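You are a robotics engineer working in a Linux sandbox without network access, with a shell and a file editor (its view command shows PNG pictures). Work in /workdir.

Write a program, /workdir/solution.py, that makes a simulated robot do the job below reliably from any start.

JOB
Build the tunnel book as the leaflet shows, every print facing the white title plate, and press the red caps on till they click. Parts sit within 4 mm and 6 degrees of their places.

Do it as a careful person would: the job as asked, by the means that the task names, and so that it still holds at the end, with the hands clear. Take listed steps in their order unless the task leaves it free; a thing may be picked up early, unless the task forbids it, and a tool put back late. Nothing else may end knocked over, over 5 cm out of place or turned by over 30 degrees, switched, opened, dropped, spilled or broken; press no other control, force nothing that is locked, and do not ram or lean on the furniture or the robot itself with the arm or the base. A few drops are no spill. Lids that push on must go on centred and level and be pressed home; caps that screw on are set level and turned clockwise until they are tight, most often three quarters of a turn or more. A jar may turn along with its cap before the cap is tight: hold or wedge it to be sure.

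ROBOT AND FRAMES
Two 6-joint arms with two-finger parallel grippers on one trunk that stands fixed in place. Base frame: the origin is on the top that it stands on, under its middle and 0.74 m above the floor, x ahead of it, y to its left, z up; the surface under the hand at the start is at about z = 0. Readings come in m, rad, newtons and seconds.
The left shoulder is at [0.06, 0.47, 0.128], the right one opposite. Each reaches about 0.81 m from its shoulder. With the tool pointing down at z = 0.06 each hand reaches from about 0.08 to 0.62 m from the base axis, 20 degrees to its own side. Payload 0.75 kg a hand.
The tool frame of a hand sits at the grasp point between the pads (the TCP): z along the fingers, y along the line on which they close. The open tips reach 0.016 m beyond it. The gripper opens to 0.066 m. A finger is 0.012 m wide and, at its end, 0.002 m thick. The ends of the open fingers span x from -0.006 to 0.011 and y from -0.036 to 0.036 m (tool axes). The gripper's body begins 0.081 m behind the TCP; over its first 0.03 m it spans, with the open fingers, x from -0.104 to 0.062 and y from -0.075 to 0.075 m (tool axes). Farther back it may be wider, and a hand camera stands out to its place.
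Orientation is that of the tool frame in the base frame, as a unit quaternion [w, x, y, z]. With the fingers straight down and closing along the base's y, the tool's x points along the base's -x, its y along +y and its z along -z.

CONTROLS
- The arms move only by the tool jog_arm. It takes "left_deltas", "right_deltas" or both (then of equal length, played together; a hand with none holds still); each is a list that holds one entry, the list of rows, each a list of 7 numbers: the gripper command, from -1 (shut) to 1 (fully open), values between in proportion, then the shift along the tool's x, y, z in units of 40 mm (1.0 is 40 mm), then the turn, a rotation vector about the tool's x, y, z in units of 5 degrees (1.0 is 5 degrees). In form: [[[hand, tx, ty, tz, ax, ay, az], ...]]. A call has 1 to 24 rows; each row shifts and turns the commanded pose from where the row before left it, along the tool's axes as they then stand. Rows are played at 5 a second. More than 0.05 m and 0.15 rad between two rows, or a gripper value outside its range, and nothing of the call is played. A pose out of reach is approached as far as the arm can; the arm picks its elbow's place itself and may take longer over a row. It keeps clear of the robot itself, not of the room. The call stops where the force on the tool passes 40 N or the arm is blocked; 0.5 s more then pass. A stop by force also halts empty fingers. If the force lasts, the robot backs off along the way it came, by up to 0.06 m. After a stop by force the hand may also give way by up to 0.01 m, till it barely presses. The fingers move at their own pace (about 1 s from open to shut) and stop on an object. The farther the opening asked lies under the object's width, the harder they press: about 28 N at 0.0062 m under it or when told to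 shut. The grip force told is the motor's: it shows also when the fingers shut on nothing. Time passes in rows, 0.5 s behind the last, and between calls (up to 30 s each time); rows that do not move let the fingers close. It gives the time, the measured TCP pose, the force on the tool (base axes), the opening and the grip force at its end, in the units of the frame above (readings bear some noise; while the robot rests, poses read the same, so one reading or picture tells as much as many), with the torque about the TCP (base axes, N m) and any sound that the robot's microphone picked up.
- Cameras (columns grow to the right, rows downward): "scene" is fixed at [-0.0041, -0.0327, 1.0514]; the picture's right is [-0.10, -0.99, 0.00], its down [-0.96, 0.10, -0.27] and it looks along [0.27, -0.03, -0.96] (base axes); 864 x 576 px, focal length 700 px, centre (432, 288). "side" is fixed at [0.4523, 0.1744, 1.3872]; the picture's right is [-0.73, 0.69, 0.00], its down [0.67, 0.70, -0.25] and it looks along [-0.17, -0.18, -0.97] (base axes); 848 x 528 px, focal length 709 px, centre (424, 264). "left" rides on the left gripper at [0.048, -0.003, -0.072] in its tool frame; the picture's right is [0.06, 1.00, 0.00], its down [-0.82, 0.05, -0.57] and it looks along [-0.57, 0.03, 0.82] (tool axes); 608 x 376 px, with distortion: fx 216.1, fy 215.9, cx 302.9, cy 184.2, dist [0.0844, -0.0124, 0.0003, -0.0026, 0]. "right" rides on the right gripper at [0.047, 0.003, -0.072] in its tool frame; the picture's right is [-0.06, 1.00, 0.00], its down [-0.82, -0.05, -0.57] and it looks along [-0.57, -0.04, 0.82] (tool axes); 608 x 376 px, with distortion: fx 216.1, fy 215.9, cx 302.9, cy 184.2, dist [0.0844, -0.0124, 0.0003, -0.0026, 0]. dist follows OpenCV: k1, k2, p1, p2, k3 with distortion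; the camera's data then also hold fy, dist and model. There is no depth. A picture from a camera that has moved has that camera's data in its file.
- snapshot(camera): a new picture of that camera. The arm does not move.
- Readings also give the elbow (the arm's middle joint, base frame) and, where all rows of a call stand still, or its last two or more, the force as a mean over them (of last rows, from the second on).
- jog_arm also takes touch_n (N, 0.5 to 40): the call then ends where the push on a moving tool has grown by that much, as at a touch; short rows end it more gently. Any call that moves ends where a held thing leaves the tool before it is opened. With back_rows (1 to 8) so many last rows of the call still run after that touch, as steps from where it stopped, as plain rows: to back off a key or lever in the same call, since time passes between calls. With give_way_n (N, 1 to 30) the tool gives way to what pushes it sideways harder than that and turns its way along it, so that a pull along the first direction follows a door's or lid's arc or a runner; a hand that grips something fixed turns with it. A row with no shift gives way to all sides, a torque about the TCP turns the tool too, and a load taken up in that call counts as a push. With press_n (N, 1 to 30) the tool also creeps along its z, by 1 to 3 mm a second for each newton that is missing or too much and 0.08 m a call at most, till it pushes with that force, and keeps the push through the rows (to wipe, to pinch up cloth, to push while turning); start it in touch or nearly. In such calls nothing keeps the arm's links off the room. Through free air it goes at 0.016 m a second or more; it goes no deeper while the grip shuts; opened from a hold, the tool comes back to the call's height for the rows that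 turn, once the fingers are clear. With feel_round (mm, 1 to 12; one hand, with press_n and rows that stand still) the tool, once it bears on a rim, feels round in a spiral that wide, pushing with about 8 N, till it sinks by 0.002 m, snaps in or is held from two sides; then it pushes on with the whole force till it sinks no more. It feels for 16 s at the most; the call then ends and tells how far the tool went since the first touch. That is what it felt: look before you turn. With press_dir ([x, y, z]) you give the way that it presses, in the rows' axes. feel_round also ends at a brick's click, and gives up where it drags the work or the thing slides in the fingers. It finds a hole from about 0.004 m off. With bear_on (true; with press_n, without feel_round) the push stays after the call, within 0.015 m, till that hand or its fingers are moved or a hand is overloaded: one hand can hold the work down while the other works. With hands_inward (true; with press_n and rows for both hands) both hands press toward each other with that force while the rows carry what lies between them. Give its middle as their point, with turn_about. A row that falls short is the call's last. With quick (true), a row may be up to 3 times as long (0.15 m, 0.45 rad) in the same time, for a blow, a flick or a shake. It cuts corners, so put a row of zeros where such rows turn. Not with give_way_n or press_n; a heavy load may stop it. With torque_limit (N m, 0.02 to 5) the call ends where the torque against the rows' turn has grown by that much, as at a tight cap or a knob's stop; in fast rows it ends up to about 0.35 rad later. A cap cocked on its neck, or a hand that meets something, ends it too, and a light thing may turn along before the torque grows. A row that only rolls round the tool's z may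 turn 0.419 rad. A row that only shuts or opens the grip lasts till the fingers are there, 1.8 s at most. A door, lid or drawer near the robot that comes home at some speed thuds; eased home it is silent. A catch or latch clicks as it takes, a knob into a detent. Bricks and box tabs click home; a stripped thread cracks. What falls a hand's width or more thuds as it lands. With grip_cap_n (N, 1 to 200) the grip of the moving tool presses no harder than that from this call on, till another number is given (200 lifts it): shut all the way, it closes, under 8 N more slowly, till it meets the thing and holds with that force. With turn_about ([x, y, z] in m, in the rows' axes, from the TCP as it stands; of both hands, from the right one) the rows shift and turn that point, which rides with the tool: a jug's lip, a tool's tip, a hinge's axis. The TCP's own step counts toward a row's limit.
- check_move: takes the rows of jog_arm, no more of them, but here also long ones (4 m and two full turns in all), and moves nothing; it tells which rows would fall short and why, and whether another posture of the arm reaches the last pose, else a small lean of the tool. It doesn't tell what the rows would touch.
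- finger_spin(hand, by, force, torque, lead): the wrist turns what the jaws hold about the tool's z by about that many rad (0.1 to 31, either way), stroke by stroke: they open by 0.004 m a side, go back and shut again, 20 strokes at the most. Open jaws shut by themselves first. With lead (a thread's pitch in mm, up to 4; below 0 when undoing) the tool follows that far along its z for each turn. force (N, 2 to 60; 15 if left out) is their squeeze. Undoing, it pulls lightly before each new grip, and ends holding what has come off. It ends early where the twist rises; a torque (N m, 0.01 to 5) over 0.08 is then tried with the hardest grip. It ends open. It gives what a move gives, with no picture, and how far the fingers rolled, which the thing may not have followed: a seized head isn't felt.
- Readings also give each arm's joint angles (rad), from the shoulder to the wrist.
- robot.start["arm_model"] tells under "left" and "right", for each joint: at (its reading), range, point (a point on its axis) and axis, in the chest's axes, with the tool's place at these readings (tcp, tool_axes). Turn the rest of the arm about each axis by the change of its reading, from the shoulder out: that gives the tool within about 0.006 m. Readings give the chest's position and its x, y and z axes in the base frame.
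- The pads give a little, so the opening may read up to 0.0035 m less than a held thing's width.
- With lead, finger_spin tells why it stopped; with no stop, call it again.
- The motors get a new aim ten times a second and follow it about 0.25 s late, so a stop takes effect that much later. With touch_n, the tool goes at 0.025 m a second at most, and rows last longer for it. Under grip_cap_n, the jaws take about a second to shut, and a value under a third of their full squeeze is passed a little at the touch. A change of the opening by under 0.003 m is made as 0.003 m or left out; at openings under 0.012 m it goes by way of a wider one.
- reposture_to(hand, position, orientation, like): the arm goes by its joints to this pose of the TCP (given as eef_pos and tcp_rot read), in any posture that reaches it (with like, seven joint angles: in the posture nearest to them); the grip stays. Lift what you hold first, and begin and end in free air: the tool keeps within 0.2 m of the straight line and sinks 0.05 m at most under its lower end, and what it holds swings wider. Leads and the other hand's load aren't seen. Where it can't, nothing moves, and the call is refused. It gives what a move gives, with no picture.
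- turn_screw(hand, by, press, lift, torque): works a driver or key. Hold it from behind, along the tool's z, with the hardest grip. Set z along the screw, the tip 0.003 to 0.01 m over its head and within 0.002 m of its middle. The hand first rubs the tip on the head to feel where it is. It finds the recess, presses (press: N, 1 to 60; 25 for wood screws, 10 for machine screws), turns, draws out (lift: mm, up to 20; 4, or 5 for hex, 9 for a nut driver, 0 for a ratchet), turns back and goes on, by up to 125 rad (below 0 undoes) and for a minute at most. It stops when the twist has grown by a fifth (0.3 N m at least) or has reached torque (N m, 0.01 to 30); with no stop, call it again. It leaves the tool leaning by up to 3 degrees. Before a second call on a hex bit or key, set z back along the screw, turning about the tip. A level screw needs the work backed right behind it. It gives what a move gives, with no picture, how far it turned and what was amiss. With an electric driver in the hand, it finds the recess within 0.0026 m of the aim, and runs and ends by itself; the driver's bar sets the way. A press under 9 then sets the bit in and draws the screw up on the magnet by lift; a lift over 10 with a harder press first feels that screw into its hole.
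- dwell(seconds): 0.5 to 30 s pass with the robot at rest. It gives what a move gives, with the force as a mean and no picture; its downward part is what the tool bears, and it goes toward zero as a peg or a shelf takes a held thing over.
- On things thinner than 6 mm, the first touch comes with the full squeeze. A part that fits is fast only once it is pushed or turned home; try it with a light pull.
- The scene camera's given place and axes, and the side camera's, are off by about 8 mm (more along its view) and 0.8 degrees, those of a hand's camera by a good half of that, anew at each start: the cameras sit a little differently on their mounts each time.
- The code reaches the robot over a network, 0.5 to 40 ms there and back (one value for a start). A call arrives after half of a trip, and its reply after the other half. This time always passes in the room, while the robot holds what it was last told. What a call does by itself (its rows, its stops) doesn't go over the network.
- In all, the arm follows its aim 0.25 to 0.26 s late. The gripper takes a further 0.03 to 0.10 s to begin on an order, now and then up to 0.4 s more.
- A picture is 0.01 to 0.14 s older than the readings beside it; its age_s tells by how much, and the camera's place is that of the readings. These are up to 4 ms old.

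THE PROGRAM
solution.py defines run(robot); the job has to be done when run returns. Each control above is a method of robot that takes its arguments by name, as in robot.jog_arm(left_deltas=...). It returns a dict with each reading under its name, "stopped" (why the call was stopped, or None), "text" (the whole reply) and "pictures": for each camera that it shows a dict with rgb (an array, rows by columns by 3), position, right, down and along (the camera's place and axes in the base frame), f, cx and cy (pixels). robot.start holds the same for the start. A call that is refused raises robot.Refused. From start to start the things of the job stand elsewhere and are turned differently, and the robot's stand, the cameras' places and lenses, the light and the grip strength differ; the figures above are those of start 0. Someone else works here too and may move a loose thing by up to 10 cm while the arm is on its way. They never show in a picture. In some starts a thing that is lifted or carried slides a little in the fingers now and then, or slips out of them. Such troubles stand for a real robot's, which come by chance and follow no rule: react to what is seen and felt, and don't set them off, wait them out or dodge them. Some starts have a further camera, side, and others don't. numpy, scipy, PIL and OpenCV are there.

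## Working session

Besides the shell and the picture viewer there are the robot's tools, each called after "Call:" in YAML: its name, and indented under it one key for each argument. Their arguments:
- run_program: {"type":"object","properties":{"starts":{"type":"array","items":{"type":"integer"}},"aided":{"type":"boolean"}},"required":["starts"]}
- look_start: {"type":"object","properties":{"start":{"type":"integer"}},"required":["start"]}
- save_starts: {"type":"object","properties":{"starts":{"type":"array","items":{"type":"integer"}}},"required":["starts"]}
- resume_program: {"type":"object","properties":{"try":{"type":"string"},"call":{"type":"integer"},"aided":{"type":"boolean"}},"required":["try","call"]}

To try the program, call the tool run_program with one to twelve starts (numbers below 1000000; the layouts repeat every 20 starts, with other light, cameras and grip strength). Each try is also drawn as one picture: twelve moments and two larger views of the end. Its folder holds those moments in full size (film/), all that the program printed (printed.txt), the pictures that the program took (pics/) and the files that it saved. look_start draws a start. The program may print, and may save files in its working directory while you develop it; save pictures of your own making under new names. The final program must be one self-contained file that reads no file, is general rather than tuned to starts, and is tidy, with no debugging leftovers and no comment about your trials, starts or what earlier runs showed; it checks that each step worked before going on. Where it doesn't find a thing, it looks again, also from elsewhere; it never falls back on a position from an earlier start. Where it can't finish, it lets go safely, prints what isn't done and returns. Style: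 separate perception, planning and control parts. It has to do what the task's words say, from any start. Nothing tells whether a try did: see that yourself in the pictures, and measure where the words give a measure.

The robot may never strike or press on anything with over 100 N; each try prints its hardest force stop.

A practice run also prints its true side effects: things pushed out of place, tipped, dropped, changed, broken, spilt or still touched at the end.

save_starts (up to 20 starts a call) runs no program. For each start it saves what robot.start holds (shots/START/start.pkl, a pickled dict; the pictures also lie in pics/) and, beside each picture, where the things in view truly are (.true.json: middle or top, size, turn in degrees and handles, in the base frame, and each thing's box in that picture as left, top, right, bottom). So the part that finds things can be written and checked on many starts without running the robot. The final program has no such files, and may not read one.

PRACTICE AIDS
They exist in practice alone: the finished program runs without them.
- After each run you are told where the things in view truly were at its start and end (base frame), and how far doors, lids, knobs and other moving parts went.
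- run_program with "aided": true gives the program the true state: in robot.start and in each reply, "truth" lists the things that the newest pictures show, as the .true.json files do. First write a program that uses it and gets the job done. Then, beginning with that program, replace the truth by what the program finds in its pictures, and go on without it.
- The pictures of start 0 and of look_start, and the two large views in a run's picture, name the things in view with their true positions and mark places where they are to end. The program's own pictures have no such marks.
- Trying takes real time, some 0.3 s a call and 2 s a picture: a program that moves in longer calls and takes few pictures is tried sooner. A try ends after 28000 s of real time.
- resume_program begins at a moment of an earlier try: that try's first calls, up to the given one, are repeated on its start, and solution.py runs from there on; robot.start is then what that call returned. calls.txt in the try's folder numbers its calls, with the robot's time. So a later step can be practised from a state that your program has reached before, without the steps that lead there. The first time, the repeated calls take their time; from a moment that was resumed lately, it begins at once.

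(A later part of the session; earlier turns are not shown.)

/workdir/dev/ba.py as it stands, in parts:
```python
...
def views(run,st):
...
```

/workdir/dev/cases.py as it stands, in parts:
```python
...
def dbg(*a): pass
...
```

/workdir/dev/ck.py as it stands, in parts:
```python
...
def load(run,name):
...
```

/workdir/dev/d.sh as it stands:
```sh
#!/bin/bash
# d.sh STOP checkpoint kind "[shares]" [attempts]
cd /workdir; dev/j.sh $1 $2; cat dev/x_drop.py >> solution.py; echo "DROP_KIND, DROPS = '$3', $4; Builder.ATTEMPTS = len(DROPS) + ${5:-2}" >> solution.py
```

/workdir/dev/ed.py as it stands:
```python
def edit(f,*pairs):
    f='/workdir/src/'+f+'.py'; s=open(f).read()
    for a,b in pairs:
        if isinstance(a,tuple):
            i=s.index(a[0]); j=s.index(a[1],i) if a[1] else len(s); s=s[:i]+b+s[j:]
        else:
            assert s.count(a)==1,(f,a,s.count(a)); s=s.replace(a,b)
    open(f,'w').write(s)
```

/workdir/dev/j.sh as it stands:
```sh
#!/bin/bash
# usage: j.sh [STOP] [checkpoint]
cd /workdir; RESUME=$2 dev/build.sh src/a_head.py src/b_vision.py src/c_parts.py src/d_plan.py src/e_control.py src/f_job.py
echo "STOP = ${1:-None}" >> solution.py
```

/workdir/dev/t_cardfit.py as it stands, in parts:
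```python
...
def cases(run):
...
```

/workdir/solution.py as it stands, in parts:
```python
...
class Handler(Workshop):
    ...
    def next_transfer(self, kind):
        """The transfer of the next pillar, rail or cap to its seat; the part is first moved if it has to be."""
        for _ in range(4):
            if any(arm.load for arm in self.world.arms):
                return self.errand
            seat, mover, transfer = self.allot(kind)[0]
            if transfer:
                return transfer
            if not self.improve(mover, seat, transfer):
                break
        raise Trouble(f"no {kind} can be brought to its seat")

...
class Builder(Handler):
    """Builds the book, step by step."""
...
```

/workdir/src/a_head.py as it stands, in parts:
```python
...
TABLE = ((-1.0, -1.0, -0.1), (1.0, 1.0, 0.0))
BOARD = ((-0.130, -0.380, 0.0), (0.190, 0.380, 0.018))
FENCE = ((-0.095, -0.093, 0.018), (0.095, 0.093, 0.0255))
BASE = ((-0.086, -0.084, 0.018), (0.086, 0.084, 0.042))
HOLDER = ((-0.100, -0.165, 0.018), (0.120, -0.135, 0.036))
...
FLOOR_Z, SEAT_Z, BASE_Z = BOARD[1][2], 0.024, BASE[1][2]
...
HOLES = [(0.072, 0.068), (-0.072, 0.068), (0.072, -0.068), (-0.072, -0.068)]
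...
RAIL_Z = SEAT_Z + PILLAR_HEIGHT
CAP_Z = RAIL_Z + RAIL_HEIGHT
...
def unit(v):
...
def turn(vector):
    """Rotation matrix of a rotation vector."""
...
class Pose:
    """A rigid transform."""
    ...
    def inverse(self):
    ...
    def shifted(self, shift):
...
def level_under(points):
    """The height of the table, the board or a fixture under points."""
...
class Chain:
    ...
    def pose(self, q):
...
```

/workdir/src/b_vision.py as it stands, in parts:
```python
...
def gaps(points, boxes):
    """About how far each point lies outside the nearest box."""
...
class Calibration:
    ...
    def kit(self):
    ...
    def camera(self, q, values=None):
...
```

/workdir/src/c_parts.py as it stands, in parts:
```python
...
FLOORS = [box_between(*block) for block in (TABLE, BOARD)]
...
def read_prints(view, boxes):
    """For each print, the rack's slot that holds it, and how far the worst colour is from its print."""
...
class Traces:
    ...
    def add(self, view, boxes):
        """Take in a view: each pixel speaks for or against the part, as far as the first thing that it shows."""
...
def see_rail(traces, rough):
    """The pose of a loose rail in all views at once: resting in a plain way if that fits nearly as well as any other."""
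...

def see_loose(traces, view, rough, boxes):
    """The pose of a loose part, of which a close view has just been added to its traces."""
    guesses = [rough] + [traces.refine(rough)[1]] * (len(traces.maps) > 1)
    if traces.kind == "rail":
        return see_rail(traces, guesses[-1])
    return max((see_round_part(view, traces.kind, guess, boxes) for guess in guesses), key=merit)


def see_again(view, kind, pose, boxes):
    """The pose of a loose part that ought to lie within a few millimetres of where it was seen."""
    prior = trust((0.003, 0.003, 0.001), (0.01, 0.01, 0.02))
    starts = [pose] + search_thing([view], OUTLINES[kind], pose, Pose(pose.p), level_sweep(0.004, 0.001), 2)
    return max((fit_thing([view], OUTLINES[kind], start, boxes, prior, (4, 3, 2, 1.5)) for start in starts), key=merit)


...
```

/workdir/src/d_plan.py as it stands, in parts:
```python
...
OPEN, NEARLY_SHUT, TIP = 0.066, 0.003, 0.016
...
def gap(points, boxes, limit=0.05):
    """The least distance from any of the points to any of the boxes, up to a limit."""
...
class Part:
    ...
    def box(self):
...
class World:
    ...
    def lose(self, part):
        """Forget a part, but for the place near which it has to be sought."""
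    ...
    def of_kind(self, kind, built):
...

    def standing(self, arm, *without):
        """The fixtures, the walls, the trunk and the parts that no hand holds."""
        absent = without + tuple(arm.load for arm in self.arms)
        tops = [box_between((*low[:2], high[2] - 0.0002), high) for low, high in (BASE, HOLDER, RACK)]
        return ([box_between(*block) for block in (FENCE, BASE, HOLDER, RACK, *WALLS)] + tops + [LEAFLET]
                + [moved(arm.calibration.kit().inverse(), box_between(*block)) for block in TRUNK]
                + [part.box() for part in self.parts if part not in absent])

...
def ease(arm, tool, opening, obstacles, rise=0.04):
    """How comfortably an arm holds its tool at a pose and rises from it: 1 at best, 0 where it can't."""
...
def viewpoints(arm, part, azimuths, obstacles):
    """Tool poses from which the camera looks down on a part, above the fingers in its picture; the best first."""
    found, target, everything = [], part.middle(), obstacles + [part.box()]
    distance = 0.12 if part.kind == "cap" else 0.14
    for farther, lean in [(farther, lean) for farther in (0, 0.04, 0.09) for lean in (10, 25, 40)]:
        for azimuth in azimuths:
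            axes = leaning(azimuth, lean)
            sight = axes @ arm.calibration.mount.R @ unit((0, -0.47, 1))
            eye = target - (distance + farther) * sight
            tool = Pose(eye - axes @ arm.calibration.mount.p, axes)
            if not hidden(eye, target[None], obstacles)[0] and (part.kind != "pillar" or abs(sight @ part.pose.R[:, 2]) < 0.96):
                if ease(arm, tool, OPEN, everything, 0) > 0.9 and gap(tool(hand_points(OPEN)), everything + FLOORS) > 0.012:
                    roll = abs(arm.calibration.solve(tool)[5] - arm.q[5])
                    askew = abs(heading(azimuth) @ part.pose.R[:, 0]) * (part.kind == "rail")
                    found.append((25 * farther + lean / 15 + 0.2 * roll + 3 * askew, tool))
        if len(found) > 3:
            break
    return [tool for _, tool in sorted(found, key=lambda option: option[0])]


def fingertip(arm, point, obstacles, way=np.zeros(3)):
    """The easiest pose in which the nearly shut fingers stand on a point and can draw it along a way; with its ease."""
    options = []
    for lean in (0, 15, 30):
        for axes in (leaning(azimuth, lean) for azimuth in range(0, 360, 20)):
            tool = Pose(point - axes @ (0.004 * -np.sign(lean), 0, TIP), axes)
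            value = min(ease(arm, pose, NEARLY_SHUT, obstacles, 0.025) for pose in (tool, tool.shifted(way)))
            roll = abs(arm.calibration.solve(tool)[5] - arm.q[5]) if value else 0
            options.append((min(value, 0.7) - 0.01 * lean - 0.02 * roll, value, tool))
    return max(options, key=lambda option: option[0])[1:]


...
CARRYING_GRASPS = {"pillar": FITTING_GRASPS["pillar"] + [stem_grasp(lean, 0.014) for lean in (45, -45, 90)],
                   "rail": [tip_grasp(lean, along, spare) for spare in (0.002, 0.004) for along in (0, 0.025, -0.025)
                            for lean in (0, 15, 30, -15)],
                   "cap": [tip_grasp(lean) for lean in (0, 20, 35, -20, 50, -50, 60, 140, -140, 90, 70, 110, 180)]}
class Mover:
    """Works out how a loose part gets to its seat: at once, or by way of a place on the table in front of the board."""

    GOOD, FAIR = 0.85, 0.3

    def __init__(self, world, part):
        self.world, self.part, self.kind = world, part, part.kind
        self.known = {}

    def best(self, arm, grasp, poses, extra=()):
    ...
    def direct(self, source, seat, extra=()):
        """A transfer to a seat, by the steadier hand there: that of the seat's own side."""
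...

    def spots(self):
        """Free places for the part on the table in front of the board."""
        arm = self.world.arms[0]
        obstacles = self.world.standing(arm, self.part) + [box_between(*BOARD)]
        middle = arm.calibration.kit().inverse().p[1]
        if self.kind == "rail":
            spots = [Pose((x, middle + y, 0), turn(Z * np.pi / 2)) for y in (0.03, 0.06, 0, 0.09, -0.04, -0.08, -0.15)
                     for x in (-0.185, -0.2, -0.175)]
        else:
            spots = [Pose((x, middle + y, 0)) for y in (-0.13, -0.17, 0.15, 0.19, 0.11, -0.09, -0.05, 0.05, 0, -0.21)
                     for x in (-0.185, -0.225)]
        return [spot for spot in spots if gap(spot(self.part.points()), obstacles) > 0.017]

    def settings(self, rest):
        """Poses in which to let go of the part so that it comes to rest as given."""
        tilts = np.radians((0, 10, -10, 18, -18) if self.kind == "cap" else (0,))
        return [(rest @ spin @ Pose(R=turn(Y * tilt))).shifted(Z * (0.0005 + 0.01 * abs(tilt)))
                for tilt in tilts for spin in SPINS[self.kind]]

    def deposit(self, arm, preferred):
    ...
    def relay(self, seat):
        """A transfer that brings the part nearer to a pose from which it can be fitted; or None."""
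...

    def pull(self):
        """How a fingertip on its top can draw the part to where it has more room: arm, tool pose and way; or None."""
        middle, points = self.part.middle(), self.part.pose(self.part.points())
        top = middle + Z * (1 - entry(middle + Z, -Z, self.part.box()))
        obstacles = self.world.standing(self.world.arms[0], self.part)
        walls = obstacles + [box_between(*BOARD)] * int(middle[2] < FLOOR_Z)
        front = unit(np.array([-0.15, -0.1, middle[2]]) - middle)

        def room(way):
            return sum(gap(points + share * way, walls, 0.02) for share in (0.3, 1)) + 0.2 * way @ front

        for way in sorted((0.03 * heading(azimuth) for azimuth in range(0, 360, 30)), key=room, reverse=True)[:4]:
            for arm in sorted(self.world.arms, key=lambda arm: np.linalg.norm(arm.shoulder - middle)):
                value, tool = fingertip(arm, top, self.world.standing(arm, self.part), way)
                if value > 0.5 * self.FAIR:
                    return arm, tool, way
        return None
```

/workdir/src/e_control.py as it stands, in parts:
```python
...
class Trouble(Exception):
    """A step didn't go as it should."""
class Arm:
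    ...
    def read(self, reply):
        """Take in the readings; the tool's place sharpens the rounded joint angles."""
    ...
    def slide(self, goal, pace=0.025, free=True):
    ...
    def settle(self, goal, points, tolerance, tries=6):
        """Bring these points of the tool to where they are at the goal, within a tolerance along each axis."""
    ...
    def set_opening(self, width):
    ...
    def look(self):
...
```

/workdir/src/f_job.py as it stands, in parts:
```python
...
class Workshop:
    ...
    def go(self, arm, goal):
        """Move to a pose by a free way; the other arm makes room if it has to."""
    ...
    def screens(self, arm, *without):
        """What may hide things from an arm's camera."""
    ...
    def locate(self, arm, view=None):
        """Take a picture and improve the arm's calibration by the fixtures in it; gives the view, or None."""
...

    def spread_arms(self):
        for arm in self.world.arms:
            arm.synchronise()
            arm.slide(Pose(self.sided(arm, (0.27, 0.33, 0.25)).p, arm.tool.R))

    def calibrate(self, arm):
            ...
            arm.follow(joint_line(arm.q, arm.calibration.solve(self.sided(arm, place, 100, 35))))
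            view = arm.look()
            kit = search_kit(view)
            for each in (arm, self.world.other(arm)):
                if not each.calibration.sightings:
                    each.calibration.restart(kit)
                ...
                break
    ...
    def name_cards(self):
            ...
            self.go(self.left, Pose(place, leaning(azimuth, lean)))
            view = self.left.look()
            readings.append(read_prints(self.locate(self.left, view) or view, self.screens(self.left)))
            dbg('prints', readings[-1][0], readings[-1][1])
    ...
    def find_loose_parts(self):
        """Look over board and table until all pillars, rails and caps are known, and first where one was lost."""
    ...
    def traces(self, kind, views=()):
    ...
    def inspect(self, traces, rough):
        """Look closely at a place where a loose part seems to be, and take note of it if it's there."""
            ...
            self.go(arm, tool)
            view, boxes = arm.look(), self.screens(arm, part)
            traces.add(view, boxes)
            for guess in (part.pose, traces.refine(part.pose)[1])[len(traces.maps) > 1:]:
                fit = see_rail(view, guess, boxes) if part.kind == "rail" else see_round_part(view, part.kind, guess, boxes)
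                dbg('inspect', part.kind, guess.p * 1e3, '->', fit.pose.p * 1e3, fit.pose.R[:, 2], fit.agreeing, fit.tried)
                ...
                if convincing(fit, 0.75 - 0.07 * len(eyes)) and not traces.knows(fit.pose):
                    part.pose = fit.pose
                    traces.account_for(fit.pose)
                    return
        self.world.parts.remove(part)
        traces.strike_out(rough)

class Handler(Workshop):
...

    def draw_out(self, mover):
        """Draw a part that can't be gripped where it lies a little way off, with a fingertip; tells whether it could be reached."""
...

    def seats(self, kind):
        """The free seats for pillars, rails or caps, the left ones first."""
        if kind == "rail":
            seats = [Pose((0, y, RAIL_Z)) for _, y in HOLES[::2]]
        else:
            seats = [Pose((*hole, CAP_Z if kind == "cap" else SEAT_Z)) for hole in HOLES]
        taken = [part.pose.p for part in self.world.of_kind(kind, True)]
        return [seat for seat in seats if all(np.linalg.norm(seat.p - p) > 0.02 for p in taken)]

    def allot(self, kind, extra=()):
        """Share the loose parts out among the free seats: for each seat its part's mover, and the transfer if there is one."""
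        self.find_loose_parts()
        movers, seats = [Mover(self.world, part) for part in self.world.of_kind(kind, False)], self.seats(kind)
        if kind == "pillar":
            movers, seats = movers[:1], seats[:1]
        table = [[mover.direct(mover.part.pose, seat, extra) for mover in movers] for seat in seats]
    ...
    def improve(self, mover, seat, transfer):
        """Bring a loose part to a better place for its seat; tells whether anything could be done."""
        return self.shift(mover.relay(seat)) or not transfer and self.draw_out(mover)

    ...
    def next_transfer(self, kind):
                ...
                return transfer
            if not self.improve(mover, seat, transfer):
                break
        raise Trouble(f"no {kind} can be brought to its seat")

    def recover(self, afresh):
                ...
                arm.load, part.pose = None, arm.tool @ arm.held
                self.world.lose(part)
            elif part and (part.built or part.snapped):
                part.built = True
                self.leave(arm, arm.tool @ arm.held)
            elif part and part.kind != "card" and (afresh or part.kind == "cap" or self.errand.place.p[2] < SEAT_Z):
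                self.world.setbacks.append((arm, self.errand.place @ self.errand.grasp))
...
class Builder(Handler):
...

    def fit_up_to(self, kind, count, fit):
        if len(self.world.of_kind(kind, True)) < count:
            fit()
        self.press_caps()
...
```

```bash
cd /workdir && python3 - <<'E'
exec(open('/workdir/dev/ed.py').read())
edit('c_parts',(("def see_loose(","def see_again(view"),""))
edit('d_plan',
(("    def pull(self):",None),'''    def strokes(self):
        """Starts and ways for fingertips that push the part clear, those first that give it most room and lead to the front."""
        points, middle = self.part.pose(self.part.points()), self.part.middle()
        walls = self.world.standing(self.world.arms[0], self.part) + FLOORS[1:] * int(points[:, 2].min() < FLOOR_Z - 0.004)
        front, axis = unit((np.array([-0.18, 0, 0]) - middle) * (1, 1, 0)), self.part.pose.R[:, 0 if self.kind == "rail" else 2]
        azimuths = np.degrees(np.arctan2(axis[1], axis[0])) + np.arange(0, 360, 30 if self.kind == "cap" else 90)
        found = []
        for level in np.array([0] + [high[2] for _, high in (BOARD, FENCE, HOLDER, BASE)]) + 0.003:
            touched = points[np.abs(points[:, 2] - level - 0.009) < 0.007]
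            for direction in map(heading, azimuths[:12 * len(touched)]):
                depths = (touched - touched.mean(0)) @ direction
                start = np.r_[touched.mean(0)[:2], level] + (depths.min() - 0.012) * direction
                tried = sum(np.linalg.norm(tool(Z * TIP) - start) < 0.015 for _, tool in self.world.setbacks)
                for length in np.array([1, 0.5]) * (0.025 + 0.2 * np.ptp(depths)):
                    now, *later = (gap(points + share * length * direction, walls, 0.02) for share in (0, 0.5, 1))
                    if min(later) > min(now, 0) - 0.004:
                        value = sum(later) + 0.2 * length * (direction @ front + 0.5) - 0.1 * level - 0.02 * tried
                        found.append((value, start, (length + 0.008) * direction))
        return [stroke[1:] for stroke in sorted(found, key=lambda stroke: -stroke[0])]

    def push(self):
        """How an arm can push the part to where it has more room: the arm, the tool's first pose and its way; or None."""
        for start, way in self.strokes():
            for arm in sorted(self.world.arms, key=lambda arm: np.linalg.norm(arm.shoulder - start)):
                obstacles = self.world.standing(arm, self.part)
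                if gap(np.linspace(start, start + way, 12), obstacles + FLOORS) > 0.002:
                    value, tool = fingertip(arm, start, obstacles, way, [self.part.box()])
                    if value > 0.5 * self.FAIR:
                        return arm, tool, way
        return None
'''),
(("def fingertip(","    options = []"),'''def fingertip(arm, point, obstacles, way=np.zeros(3), pushed=()):
    """The easiest pose in which the nearly shut fingers end at a point and can push something along a way; with its ease."""
'''),
('''            value = min(ease(arm, pose, NEARLY_SHUT, obstacles, 0.025) for pose in (tool, tool.shifted(way)))
''','''            value = ease(arm, tool, NEARLY_SHUT, obstacles + list(pushed), 0.025)
            for share in (0.35, 0.7, 1) if pushed else ():
                value = value and min(value, ease(arm, tool.shifted(share * way), NEARLY_SHUT, obstacles, 0.025))
'''),
('''for spare in (0.002, 0.004) for along in (0, 0.025, -0.025)
                            for lean in (0, 15, 30, -15)],''','''for along in (0, 0.025, -0.025, 0.05, -0.05, 0.07, -0.07)
                            for spare in (0.002, 0.004) for lean in (0, 15, 30, -15, 45, -30, -45)],'''),
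('''    distance = 0.12 if part.kind == "cap" else 0.14
''','''    distance = 0.12 if part.kind == "cap" else 0.14 + 0.06 * abs(part.pose.R[2, 0]) * (part.kind == "rail")
'''),
('''    def standing(self, arm, *without):''','''    def seats(self, kind):
        """The free seats for pillars, rails or caps, the left ones first."""
        if kind == "rail":
            seats = [Pose((0, y, RAIL_Z)) for _, y in HOLES[::2]]
        else:
            seats = [Pose((*hole, CAP_Z if kind == "cap" else SEAT_Z)) for hole in HOLES]
        taken = [part.pose.p for part in self.of_kind(kind, True)]
        return [seat for seat in seats if all(np.linalg.norm(seat.p - p) > 0.02 for p in taken)]

    def is_seated(self, part):
        """Whether a part has come to rest in a free seat."""
        square = part.pose.R[2, 2] > 0.995 and (part.kind != "rail" or abs(part.pose.R[1, 0]) < 0.04)
        return bool(square) and any(np.abs(part.pose.p - seat.p).max() < 0.0035 for seat in self.seats(part.kind))

    def standing(self, arm, *without):'''))
edit('f_job',
(("    def draw_out(self, mover):","    def allot("),'''    def push_clear(self, mover):
        """Push a part that can't be gripped where it lies a little way off; tells whether it could be reached."""
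        push, part = mover.push(), mover.part
        if push:
            arm, tool, way = push
            dbg('push', arm.side, part.kind, tool(Z * TIP) * 1e3, way * 1e3)
            self.world.setbacks.append((arm, tool))
            arm.set_opening(NEARLY_SHUT)
            self.go(arm, tool.shifted(0.025 * Z))
            arm.slide(tool.shifted(0.012 * Z), 0.008)
            arm.settle(tool.shifted(0.012 * Z), [Z * TIP], 0.0015)
            self.world.lose(part)
            for shift in (0, way, way - 0.004 * unit(way), way - 0.004 * unit(way) + 0.025 * Z):
                arm.slide(tool.shifted(shift), 0.004, False)
            self.inspect(self.traces(part.kind), part.pose.shifted(way - 0.01 * unit(way)))
        return bool(push)

'''),
("self.world.of_kind(kind, False)], self.seats(kind)","self.world.of_kind(kind, False)], self.world.seats(kind)"),
("self.draw_out(mover)","self.push_clear(mover)"),
('''            view, boxes = arm.look(), self.screens(arm, part)
            traces.add(view, boxes)''','''            view, boxes = self.look_down(arm), self.screens(arm, part)
            traces.add(view, boxes)'''),
('''                view = arm.look()
                if not self.locate(arm, view):
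                    view.pose = arm.calibration.camera(arm.q)
                views.append((view, self.screens(arm)))''','''                views.append((self.look_down(arm), self.screens(arm)))'''),
('''    def spread_arms(self):''','''    def look_down(self, arm):
        """A view that is located by the fixtures in it, or else by the arm's calibration."""
        view = arm.look()
        if not self.locate(arm, view):
            view.pose = arm.calibration.camera(arm.q)
        return view

    def spread_arms(self):'''),
('''            view = self.left.look()
            readings.append(read_prints(self.locate(self.left, view) or view, self.screens(self.left)))''',
'''            readings.append(read_prints(self.look_down(self.left), self.screens(self.left)))'''),
("see_rail(view, guess, boxes)","see_rail(traces, guess)"),
('''                    part.pose = fit.pose
                    traces.account_for''','''                    part.pose = fit.pose
                    part.built = self.world.is_seated(part)
                    traces.account_for'''),
('''                self.world.parts.remove(part)
                raise Trouble(f"a {part.kind} isn't where it was")''','''                self.world.lose(part)
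                raise Trouble(f"a {part.kind} isn't where it was")'''),
('''            self.world.parts.remove(part)
            self.inspect(self.traces(part.kind), place)''','''            self.world.lose(part)
            self.inspect(self.traces(part.kind), place)'''),
('''            if not self.improve(mover, seat, transfer):
                break
''','''            if not self.improve(mover, seat, transfer):
                self.world.lose(mover.part)
                break
'''),
('''    def fit_up_to(self, kind, count, fit):
''','''    def fit_up_to(self, kind, count, fit):
        self.find_loose_parts()
'''))
E
cat > dev/t_grasp.py <<'E'
exec(open('/workdir/dev/cases.py').read())
B=load(sys.argv[1],'17'); W=B.world; W.losses=[]; W.setbacks=[]
rail=W.of_kind('rail',False)[0]; seat=W.seats('rail')[int(sys.argv[2])]; rng=np.random.default_rng(int(sys.argv[2])); n=0; direct=0
while n<int(sys.argv[3]):
    x,y=rng.uniform((-0.22,-0.2),(0.1,0.2)); yaw=rng.choice([0,np.pi/2,rng.uniform(0,np.pi)])+rng.normal()*0.08
    P=Pose((x,y,0),turn(Z*yaw)); pts=P(rail.points()); z=level_under(pts).max(); P=P.shifted(Z*z)
    if z!=level_under(P.p) or gap(P(rail.points())+0.001*Z,W.standing(B.left,rail))<0: continue
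    n+=1; rail.pose=P; t=time.time(); log=[]
    for k in range(4):
        m=Mover(W,rail)
        if m.direct(rail.pose,seat): log.append('direct'); break
        tr=m.relay(seat)
        if tr: log.append(f'relay {tr.arm.side} {tr.ease:.2f} al {tr.grasp(Z*.012)[0]*1e3:.0f} lean {np.degrees(np.arcsin(tr.grasp.R[0,2])):.0f}'); break
        p=m.push()
        if not p: log.append('STUCK'); break
        log.append(f'push {p[0].side} {np.round(p[2][:2]*1e3)}'); rail.pose=rail.pose.shifted(p[2]-0.008*unit(p[2]))
    if log==['direct']: direct+=1
    else: print(np.round(P.p*1e3),round(np.degrees(yaw)),log,round(time.time()-t),flush=True)
print('direct',direct)
E
export OMP_NUM_THREADS=1 OPENBLAS_NUM_THREADS=1; python3 dev/t_grasp.py 042_start54 0 24 > /tmp/a & python3 dev/t_grasp.py 042_start62 1 24 > /tmp/b; wait; cat /tmp/a /tmp/b
```

```text
[-117.   38.   18.] 91 ['push left [  1. -67.]', 'push right [-1. 67.]', 'push left [  1. -67.]', 'push right [-1. 67.]'] 2
[  86. -140.   36.] 176 ['push right [-67.   5.]', 'push right [-67.   5.]', 'push right [-67.   5.]', 'direct'] 2
[-43. 124.  18.] 1 ['push left [-67.  -1.]', 'direct'] 0
[  7. -16.  42.] 89 ['push right [ 1. 38.]', 'push left [ -1. -38.]', 'push right [ 1. 38.]', 'push left [ -1. -38.]'] 3
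[ 98. 112.  18.] 0 ['push left [-67.   0.]', 'push left [-67.   0.]', 'push left [-67.   0.]', 'push left [-67.   0.]'] 2
[-50. 125.  18.] 2 ['push left [-67.  -2.]', 'direct'] 0
[-128. -108.   18.] 99 ['push right [-10.  67.]', 'push right [-10.  67.]', 'direct'] 1
[  8. 138.  18.] 5 ['push left [-67.  -6.]', 'direct'] 0
[-123.   18.   18.] 88 ['push left [ -3. -67.]', 'push right [ 3. 67.]', 'push left [ -3. -67.]', 'push right [ 3. 67.]'] 3
[  7. -73.  42.] 90 ['push right [ 1. 67.]', 'push right [ 0. 38.]', 'push left [ -0. -38.]', 'push right [ 0. 38.]'] 3
[ 16. 144.  18.] 2 ['push left [-67.  -2.]', 'push left [-67.  -2.]', 'push left [-67.  -2.]', 'direct'] 2
[  37. -151.   36.] 11 ['push right [-66. -13.]', 'push right [-66. -13.]', 'push right [-66. -13.]', 'push right [-66. -13.]'] 3
[ -25. -194.   18.] 5 ['push right [-67.  -6.]', 'push right [-38.  -3.]', 'push right [38.  3.]', 'push right [-38.  -3.]'] 3
direct 11
[ 94. 185.  34.] -1 ['relay left 1.00 al 50 lean 0'] 1
[ -1. 115.  18.] 3 ['push left [-67.  -4.]', 'relay right 0.91 al 50 lean -30'] 3
[ 38. 185.  34.] 6 ['relay left 0.73 al 0 lean 0'] 2
[ 74. 131.  18.] -2 ['relay left 0.78 al 50 lean 0'] 2
[-157. -103.    0.] 85 ['relay right 0.95 al 50 lean -15'] 1
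[  1. 133.  18.] 2 ['relay left 0.59 al 70 lean -45'] 2
[-97. 195.  34.] 87 ['relay left 0.88 al 50 lean 0'] 1
[-69. 120.  18.] 7 ['relay left 1.00 al 50 lean -15'] 1
[-157. -158.    0.] 89 ['push right [ 1. 67.]', 'push right [ 1. 67.]', 'push right [ 1. 67.]', 'push left [ -1. -67.]'] 7
[-85. 167.  34.] 160 ['relay left 1.00 al 50 lean 0'] 1
[ 75. 174.  34.] 89 ['relay left 1.00 al 25 lean 15'] 0
direct 13
```

```bash
cd /workdir && python3 - <<'E'
exec(open('/workdir/dev/ed.py').read())
edit('d_plan',
(("    def spots(self):","    def settings("),'''    def spots(self):
        """Free places for the part: on the table in front of the board, else on the board's right end or on the rack."""
        arm = self.world.arms[0]
        obstacles, middle = self.world.standing(arm, self.part) + FLOORS, arm.calibration.kit().inverse().p[1]
        if self.kind == "rail":
            spots = [Pose((x, middle + y, 0), turn(Z * np.pi / 2)) for y in (0.03, 0.06, 0, 0.09, -0.04, -0.08, -0.15, 0.16)
                     for x in (-0.185, -0.2, -0.175)]
        else:
            spots = [Pose((x, middle + y, 0)) for y in (-0.13, -0.17, 0.15, 0.19, 0.11, -0.09, -0.05, 0.05, 0, -0.21)
                     for x in (-0.185, -0.225)]
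        spots += [Pose((-0.03, y, level_under((0, y)))) for y in (-0.21, 0.2, -0.25, 0.25, -0.3, -0.34)]

        def free(spot):
            higher = [box for box in obstacles if box.pose.p[2] + np.abs(box.pose.R[2]) @ box.half > spot.p[2] + 0.001]
            return gap(spot(self.part.points()), higher) > 0.017

        return list(filter(free, spots))

'''),
("at once, or by way of a place on the table in front of the board.","at once, or by way of another place."))
edit('f_job',("self.errand.place.p[2] < SEAT_Z","level_under(self.errand.place.p) < BASE_Z"))
E
sed -i 's/if z!=level_under(P.p) or/if z==BASE_Z or z!=level_under(P.p) or/' dev/t_grasp.py
export OMP_NUM_THREADS=1 OPENBLAS_NUM_THREADS=1; python3 dev/t_grasp.py 042_start54 0 60 > /tmp/a & python3 dev/t_grasp.py 042_start62 1 60 > /tmp/b; wait; grep -h -E "push|STUCK|direct " /tmp/a /tmp/b; grep -c "'relay" /tmp/a /tmp/b; python3 - <<'E'
exec(open('/workdir/dev/cases.py').read())
for r in ('042_start54','042_start62'):
    B=load(r,'17'); print([(p.kind,np.round(p.pose.p*1e3)) for p in B.world.parts if not p.built])
E
```

```text
[-123.   18.   18.] 88 ['push left [ -3. -67.]', 'relay left 0.45 al 70 lean 0'] 5
[ 16. 144.  18.] 2 ['push left [-67.  -2.]', 'relay left 0.46 al 70 lean -15'] 4
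[ 53. 144.  18.] 3 ['push left [-67.  -3.]', 'push left [-67.  -3.]', 'relay left 0.82 al 50 lean -15'] 7
[-22. 124.  18.] 6 ['push left [-67.  -7.]', 'relay left 0.82 al 50 lean 0'] 5
direct 21
[ -1. 115.  18.] 3 ['push left [-67.  -4.]', 'relay right 0.91 al 50 lean -30'] 3
[-157. -158.    0.] 89 ['push right [ 1. 67.]', 'push right [ 1. 67.]', 'push right [ 1. 67.]', 'push left [ -1. -67.]'] 8
[-150.   -1.    0.] 89 ['push left [ -1. -67.]', 'push right [ 1. 67.]', 'push left [ -1. -67.]', 'push right [ 1. 67.]'] 7
[ -26. -114.   18.] -2 ['push right [-67.   3.]', 'relay right 0.86 al 50 lean 0'] 3
[ 17. 142.  18.] 2 ['push left [-67.  -3.]', 'relay left 0.85 al 70 lean -15'] 4
direct 32
/tmp/a:39
/tmp/b:26
[('cap', array([-182., -170.,    1.])), ('cap', array([-226., -152.,    1.])), ('cap', array([-225., -192.,    1.])), ('cap', array([ -61., -241.,   19.])), ('rail', array([ 102., -246.,   18.])), ('rail', array([-185.,   67.,    1.]))]
[('cap', array([-186.,  -51.,    0.])), ('cap', array([-225.,  -50.,    1.])), ('cap', array([ 177., -197.,   18.])), ('cap', array([-129., -243.,   19.])), ('rail', array([-185.,  108.,    2.])), ('rail', array([   0., -271.,   18.]))]
```

```bash
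cd /workdir && python3 - <<'E'
exec(open('/workdir/dev/ed.py').read())
edit('d_plan',
(("    def strokes(self):","    def push(self):"),'''    def strokes(self):
        """Starts and ways for fingertips that push the part, with where its points would get; a slanting way swings it round."""
        points, axis = self.part.pose(self.part.points()), self.part.pose.R[:, 0 if self.kind == "rail" else 2]
        azimuths = np.degrees(np.arctan2(axis[1], axis[0])) + np.arange(0, 360, 30 if self.kind == "cap" else 90)
        for level in (high[2] + 0.003 for _, high in (TABLE, BOARD, FENCE, HOLDER, BASE)):
            touched = points[np.abs(points[:, 2] - level - 0.009) < 0.007]
            for ahead in map(heading, azimuths if len(touched) else ()):
                depths = points @ ahead - (touched @ ahead).min()
                start = np.r_[touched.mean(0)[:2], level] + ((touched @ ahead).min() - touched.mean(0) @ ahead - 0.011) * ahead
                swings = [(0.06, 0), (0.022, 0.02), (0.022, -0.02)] if depths.max() > 0.05 else []
                for forward, aside in [(0.03, 0), (0.015, 0)] + swings:
                    sideways = aside * np.cross(Z, ahead)
                    shifts = forward * ahead + np.outer(1 - depths / depths.max(), sideways)
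                    yield start, (forward * ahead + sideways) * (1 + 0.007 / forward), [points + share * shifts for share in (0, 0.5, 1)]

'''),
(("        for start, way in self.strokes():","            for arm in sorted(self.world.arms, key=lambda arm: np.linalg.norm(arm.shoulder - start))"),
'''        middle, options = self.part.middle(), []
        walls = self.world.standing(self.world.arms[0], self.part) + FLOORS[1:] * int(middle[2] < FLOOR_Z)
        front = unit((np.array([-0.2, 0, 0]) - middle) * (1, 0.3, 0))
        for start, way, stages in self.strokes():
            before, midway, after = (np.minimum(gaps(points, walls), 0.025) for points in stages)
            tried = sum(np.linalg.norm(tool(Z * TIP) - start) < 0.015 for _, tool in self.world.setbacks)
            if min(midway.min(), after.min()) > min(before.min(), 0) - 0.004:
                options.append((after.mean() + 0.05 * way @ front - 0.1 * start[2] - 0.01 * tried, start, way))
        for _, start, way in sorted(options, key=lambda option: -option[0]):
'''))
E
python3 - <<'E'
s=open('/workdir/dev/t_grasp.py').read()
s=s.replace("rail.pose=rail.pose.shifted(p[2]-0.008*unit(p[2]))","""st=min(m.strokes(),key=lambda s:np.linalg.norm(s[1]-p[2])+np.linalg.norm(s[0]-p[1](Z*TIP)))[2]
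        a,b=st[0],st[2]; R=Rotation.align_vectors(b-b.mean(0),a-a.mean(0))[0].as_matrix(); rail.pose=Pose(b.mean(0),R)@Pose(-a.mean(0))@rail.pose""")
s=s.replace("    P=Pose((x,y,0)","    if len(sys.argv)>4: x,yaw=rng.uniform(-0.16,-0.11),np.pi/2+rng.normal()*0.03\n    P=Pose((x,y,0)")
open('/workdir/dev/t_grasp.py','w').write(s)
E
export OMP_NUM_THREADS=1 OPENBLAS_NUM_THREADS=1; (python3 dev/t_grasp.py 042_start54 0 60; python3 dev/t_grasp.py 042_start45 0 16 e) > /tmp/a & (python3 dev/t_grasp.py 042_start62 1 60;python3 dev/t_grasp.py 042_start70 1 16 e) > /tmp/b; wait; grep -h -E "push|STUCK|direct " /tmp/a /tmp/b
```

```text
[-123.   18.   18.] 88 ['push left [-27. -28.]', 'relay left 0.72 al 70 lean -30'] 4
[ 16. 144.  18.] 2 ['push left [-28. -27.]', 'push left [-67.   6.]', 'relay left 0.82 al 70 lean 0'] 7
[ 53. 144.  18.] 3 ['push left [-28. -28.]', 'relay left 0.82 al 50 lean -30'] 5
[-22. 124.  18.] 6 ['push left [-67.  -6.]', 'relay left 0.82 al 50 lean 0'] 6
direct 21
[-116.   10.   18.] 91 ['push right [-27.  28.]', 'relay left 0.35 al 70 lean -30'] 4
[-154. -103.    0.] 90 ['push left [-26. -29.]', 'direct'] 3
direct 6
[ -1. 115.  18.] 3 ['push left [-30.  25.]', 'push left [-66. -11.]', 'relay left 0.94 al 50 lean -15'] 6
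[-157. -158.    0.] 89 ['push right [-26.  29.]', 'direct'] 2
[-150.   -1.    0.] 89 ['push left [-27. -29.]', 'direct'] 2
[ -26. -114.   18.] -2 ['push right [-67.   3.]', 'relay right 0.88 al 25 lean -15'] 3
[ 17. 142.  18.] 2 ['push left [-28. -28.]', 'relay left 0.44 al -70 lean 30'] 4
direct 32
[-150.  -79.    0.] 90 ['push right [ 1. 67.]', 'push left [-27. -29.]', 'push right [-7. 67.]', 'relay left 0.34 al 50 lean -30'] 9
[-154.  -89.    0.] 88 ['push right [ 2. 67.]', 'push right [ 2. 67.]', 'push left [-27. -28.]', 'relay left 0.33 al 70 lean -30'] 8
[-152. -114.    0.] 92 ['push right [-2. 67.]', 'push right [-2. 67.]', 'relay left 0.41 al 70 lean -30'] 6
[-149.  154.    0.] 88 ['push left [-27. -28.]', 'direct'] 2
[-155.  -41.    0.] 90 ['push right [ 0. 67.]', 'push right [-26.  29.]', 'relay right 0.30 al -50 lean 15'] 6
[-148.  -63.    0.] 90 ['push right [ 0. 67.]', 'push right [-26.  29.]', 'relay right 0.62 al 70 lean -15'] 6
[-154.  -97.    0.] 90 ['push right [-0. 67.]', 'push left [-26. -29.]', 'direct'] 4
[-154.  -39.    0.] 94 ['push right [-4. 67.]', 'relay right 0.42 al 70 lean -15'] 5
[-113.    9.   18.] 91 ['push right [-27.  28.]', 'push left [-29. -26.]', 'relay right 0.36 al -70 lean 45'] 7
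direct 1
```

```bash
cd /workdir && python3 - <<'E'
exec(open('/workdir/dev/ed.py').read())
edit('f_job',('''        for _ in range(4):
            if any(arm.load''','''        for _ in range(6):
            if any(arm.load'''))
E
cat > dev/x_rand.py <<'E'

# ---- test only: one drop at a random share in each of these steps
_attempt = Builder.attempt
def attempt(self, step, label=''):
    DROPS[:] = [float(np.random.default_rng(int(abs(self.left.q.sum()) * 1e6)).uniform(*DROP_RANGE))] * (self.finished in DROP_STEPS and bool(label))
    globals()['DROP_KIND'] = label.split(' ')[-1 if 'card' in label else 0]
    return _attempt(self, step, label)
Builder.attempt = attempt
DROPS = []
E
cat > dev/r.sh <<'E'
#!/bin/bash
# r.sh STOP "steps" "range" [checkpoint]
cd /workdir; dev/j.sh $1 $4; cat dev/x_drop.py dev/x_rand.py >> solution.py; echo "DROP_STEPS, DROP_RANGE = $2, $3" >> solution.py
E
chmod +x dev/r.sh; dev/d.sh 19 runs/042_start62/ck_18.pkl rail "[0.8,0.65,0.72]" 4
```

```text
(no output)
```

Call:
resume_program:
  try: "042_start62"
  call: 534
  aided: true

```text
start 62: the program ran to its end; ended at 1558 s after 554 calls; force stops 0; side effects: none; picture: runs/047_start62/film.png
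truly, at the start (base frame, m): black scene card middle [0.325, 0.15, 0.071], turned -90.0 degrees; green scene card middle [0.445, 0.15, 0.071], turned -90.0 degrees; teal scene card middle [0.245, 0.15, 0.071], turned -90.0 degrees; blue scene card middle [0.365, 0.15, 0.071], turned -90.0 degrees; purple scene card middle [0.285, 0.15, 0.071], turned -90.0 degrees; orange scene card middle [0.405, 0.15, 0.071], turned -90.0 degrees; pillar middle [0.255, -0.23, 0.08], turned 90.0 degrees; pillar middle [0.315, -0.23, 0.08], turned 90.0 degrees; pillar middle [0.375, -0.23, 0.08], turned 90.0 degrees; pillar middle [0.435, -0.23, 0.08], turned 90.0 degrees; top rail middle [0.335, -0.352, 0.023], turned -90.0 degrees; top rail middle [0.431, -0.44, 0.023], turned 92.0 degrees; red end cap middle [0.16, -0.287, 0.009], turned -162.0 degrees; red end cap middle [0.206, -0.324, 0.027], turned 175.0 degrees; red end cap middle [0.478, -0.213, 0.027], turned -116.0 degrees; red end cap middle [0.512, -0.277, 0.027], turned -179.0 degrees
truly, at the end (base frame, m): black scene card middle [0.282, -0.08, 0.077], turned -90.0 degrees; green scene card middle [0.299, -0.079, 0.077], turned -90.0 degrees; teal scene card middle [0.326, -0.08, 0.077], turned -90.0 degrees; blue scene card middle [0.345, -0.08, 0.077], turned -90.0 degrees; purple scene card middle [0.367, -0.08, 0.077], turned -90.0 degrees; orange scene card middle [0.39, -0.08, 0.077], turned -90.0 degrees; pillar middle [0.262, -0.147, 0.086], turned 133.0 degrees; pillar middle [0.407, -0.012, 0.086], turned 16.0 degrees; pillar middle [0.263, -0.011, 0.086], turned 87.0 degrees; pillar middle [0.406, -0.148, 0.086], turned 149.0 degrees; top rail middle [0.287, 0.069, 0.043], turned -171.0 degrees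; top rail middle [0.334, -0.012, 0.135], turned 90.0 degrees; red end cap middle [0.111, -0.132, 0.009], turned -142.0 degrees; red end cap middle [0.206, -0.324, 0.027], turned 175.0 degrees; red end cap middle [0.149, -0.133, 0.009], turned 145.0 degrees; red end cap middle [0.512, -0.277, 0.027], turned -179.0 degrees
Stopped: no rail can be brought to its seat. Not done: rail 2, cap 1, cap 2, cap 3, cap 4, clearing the hands
```

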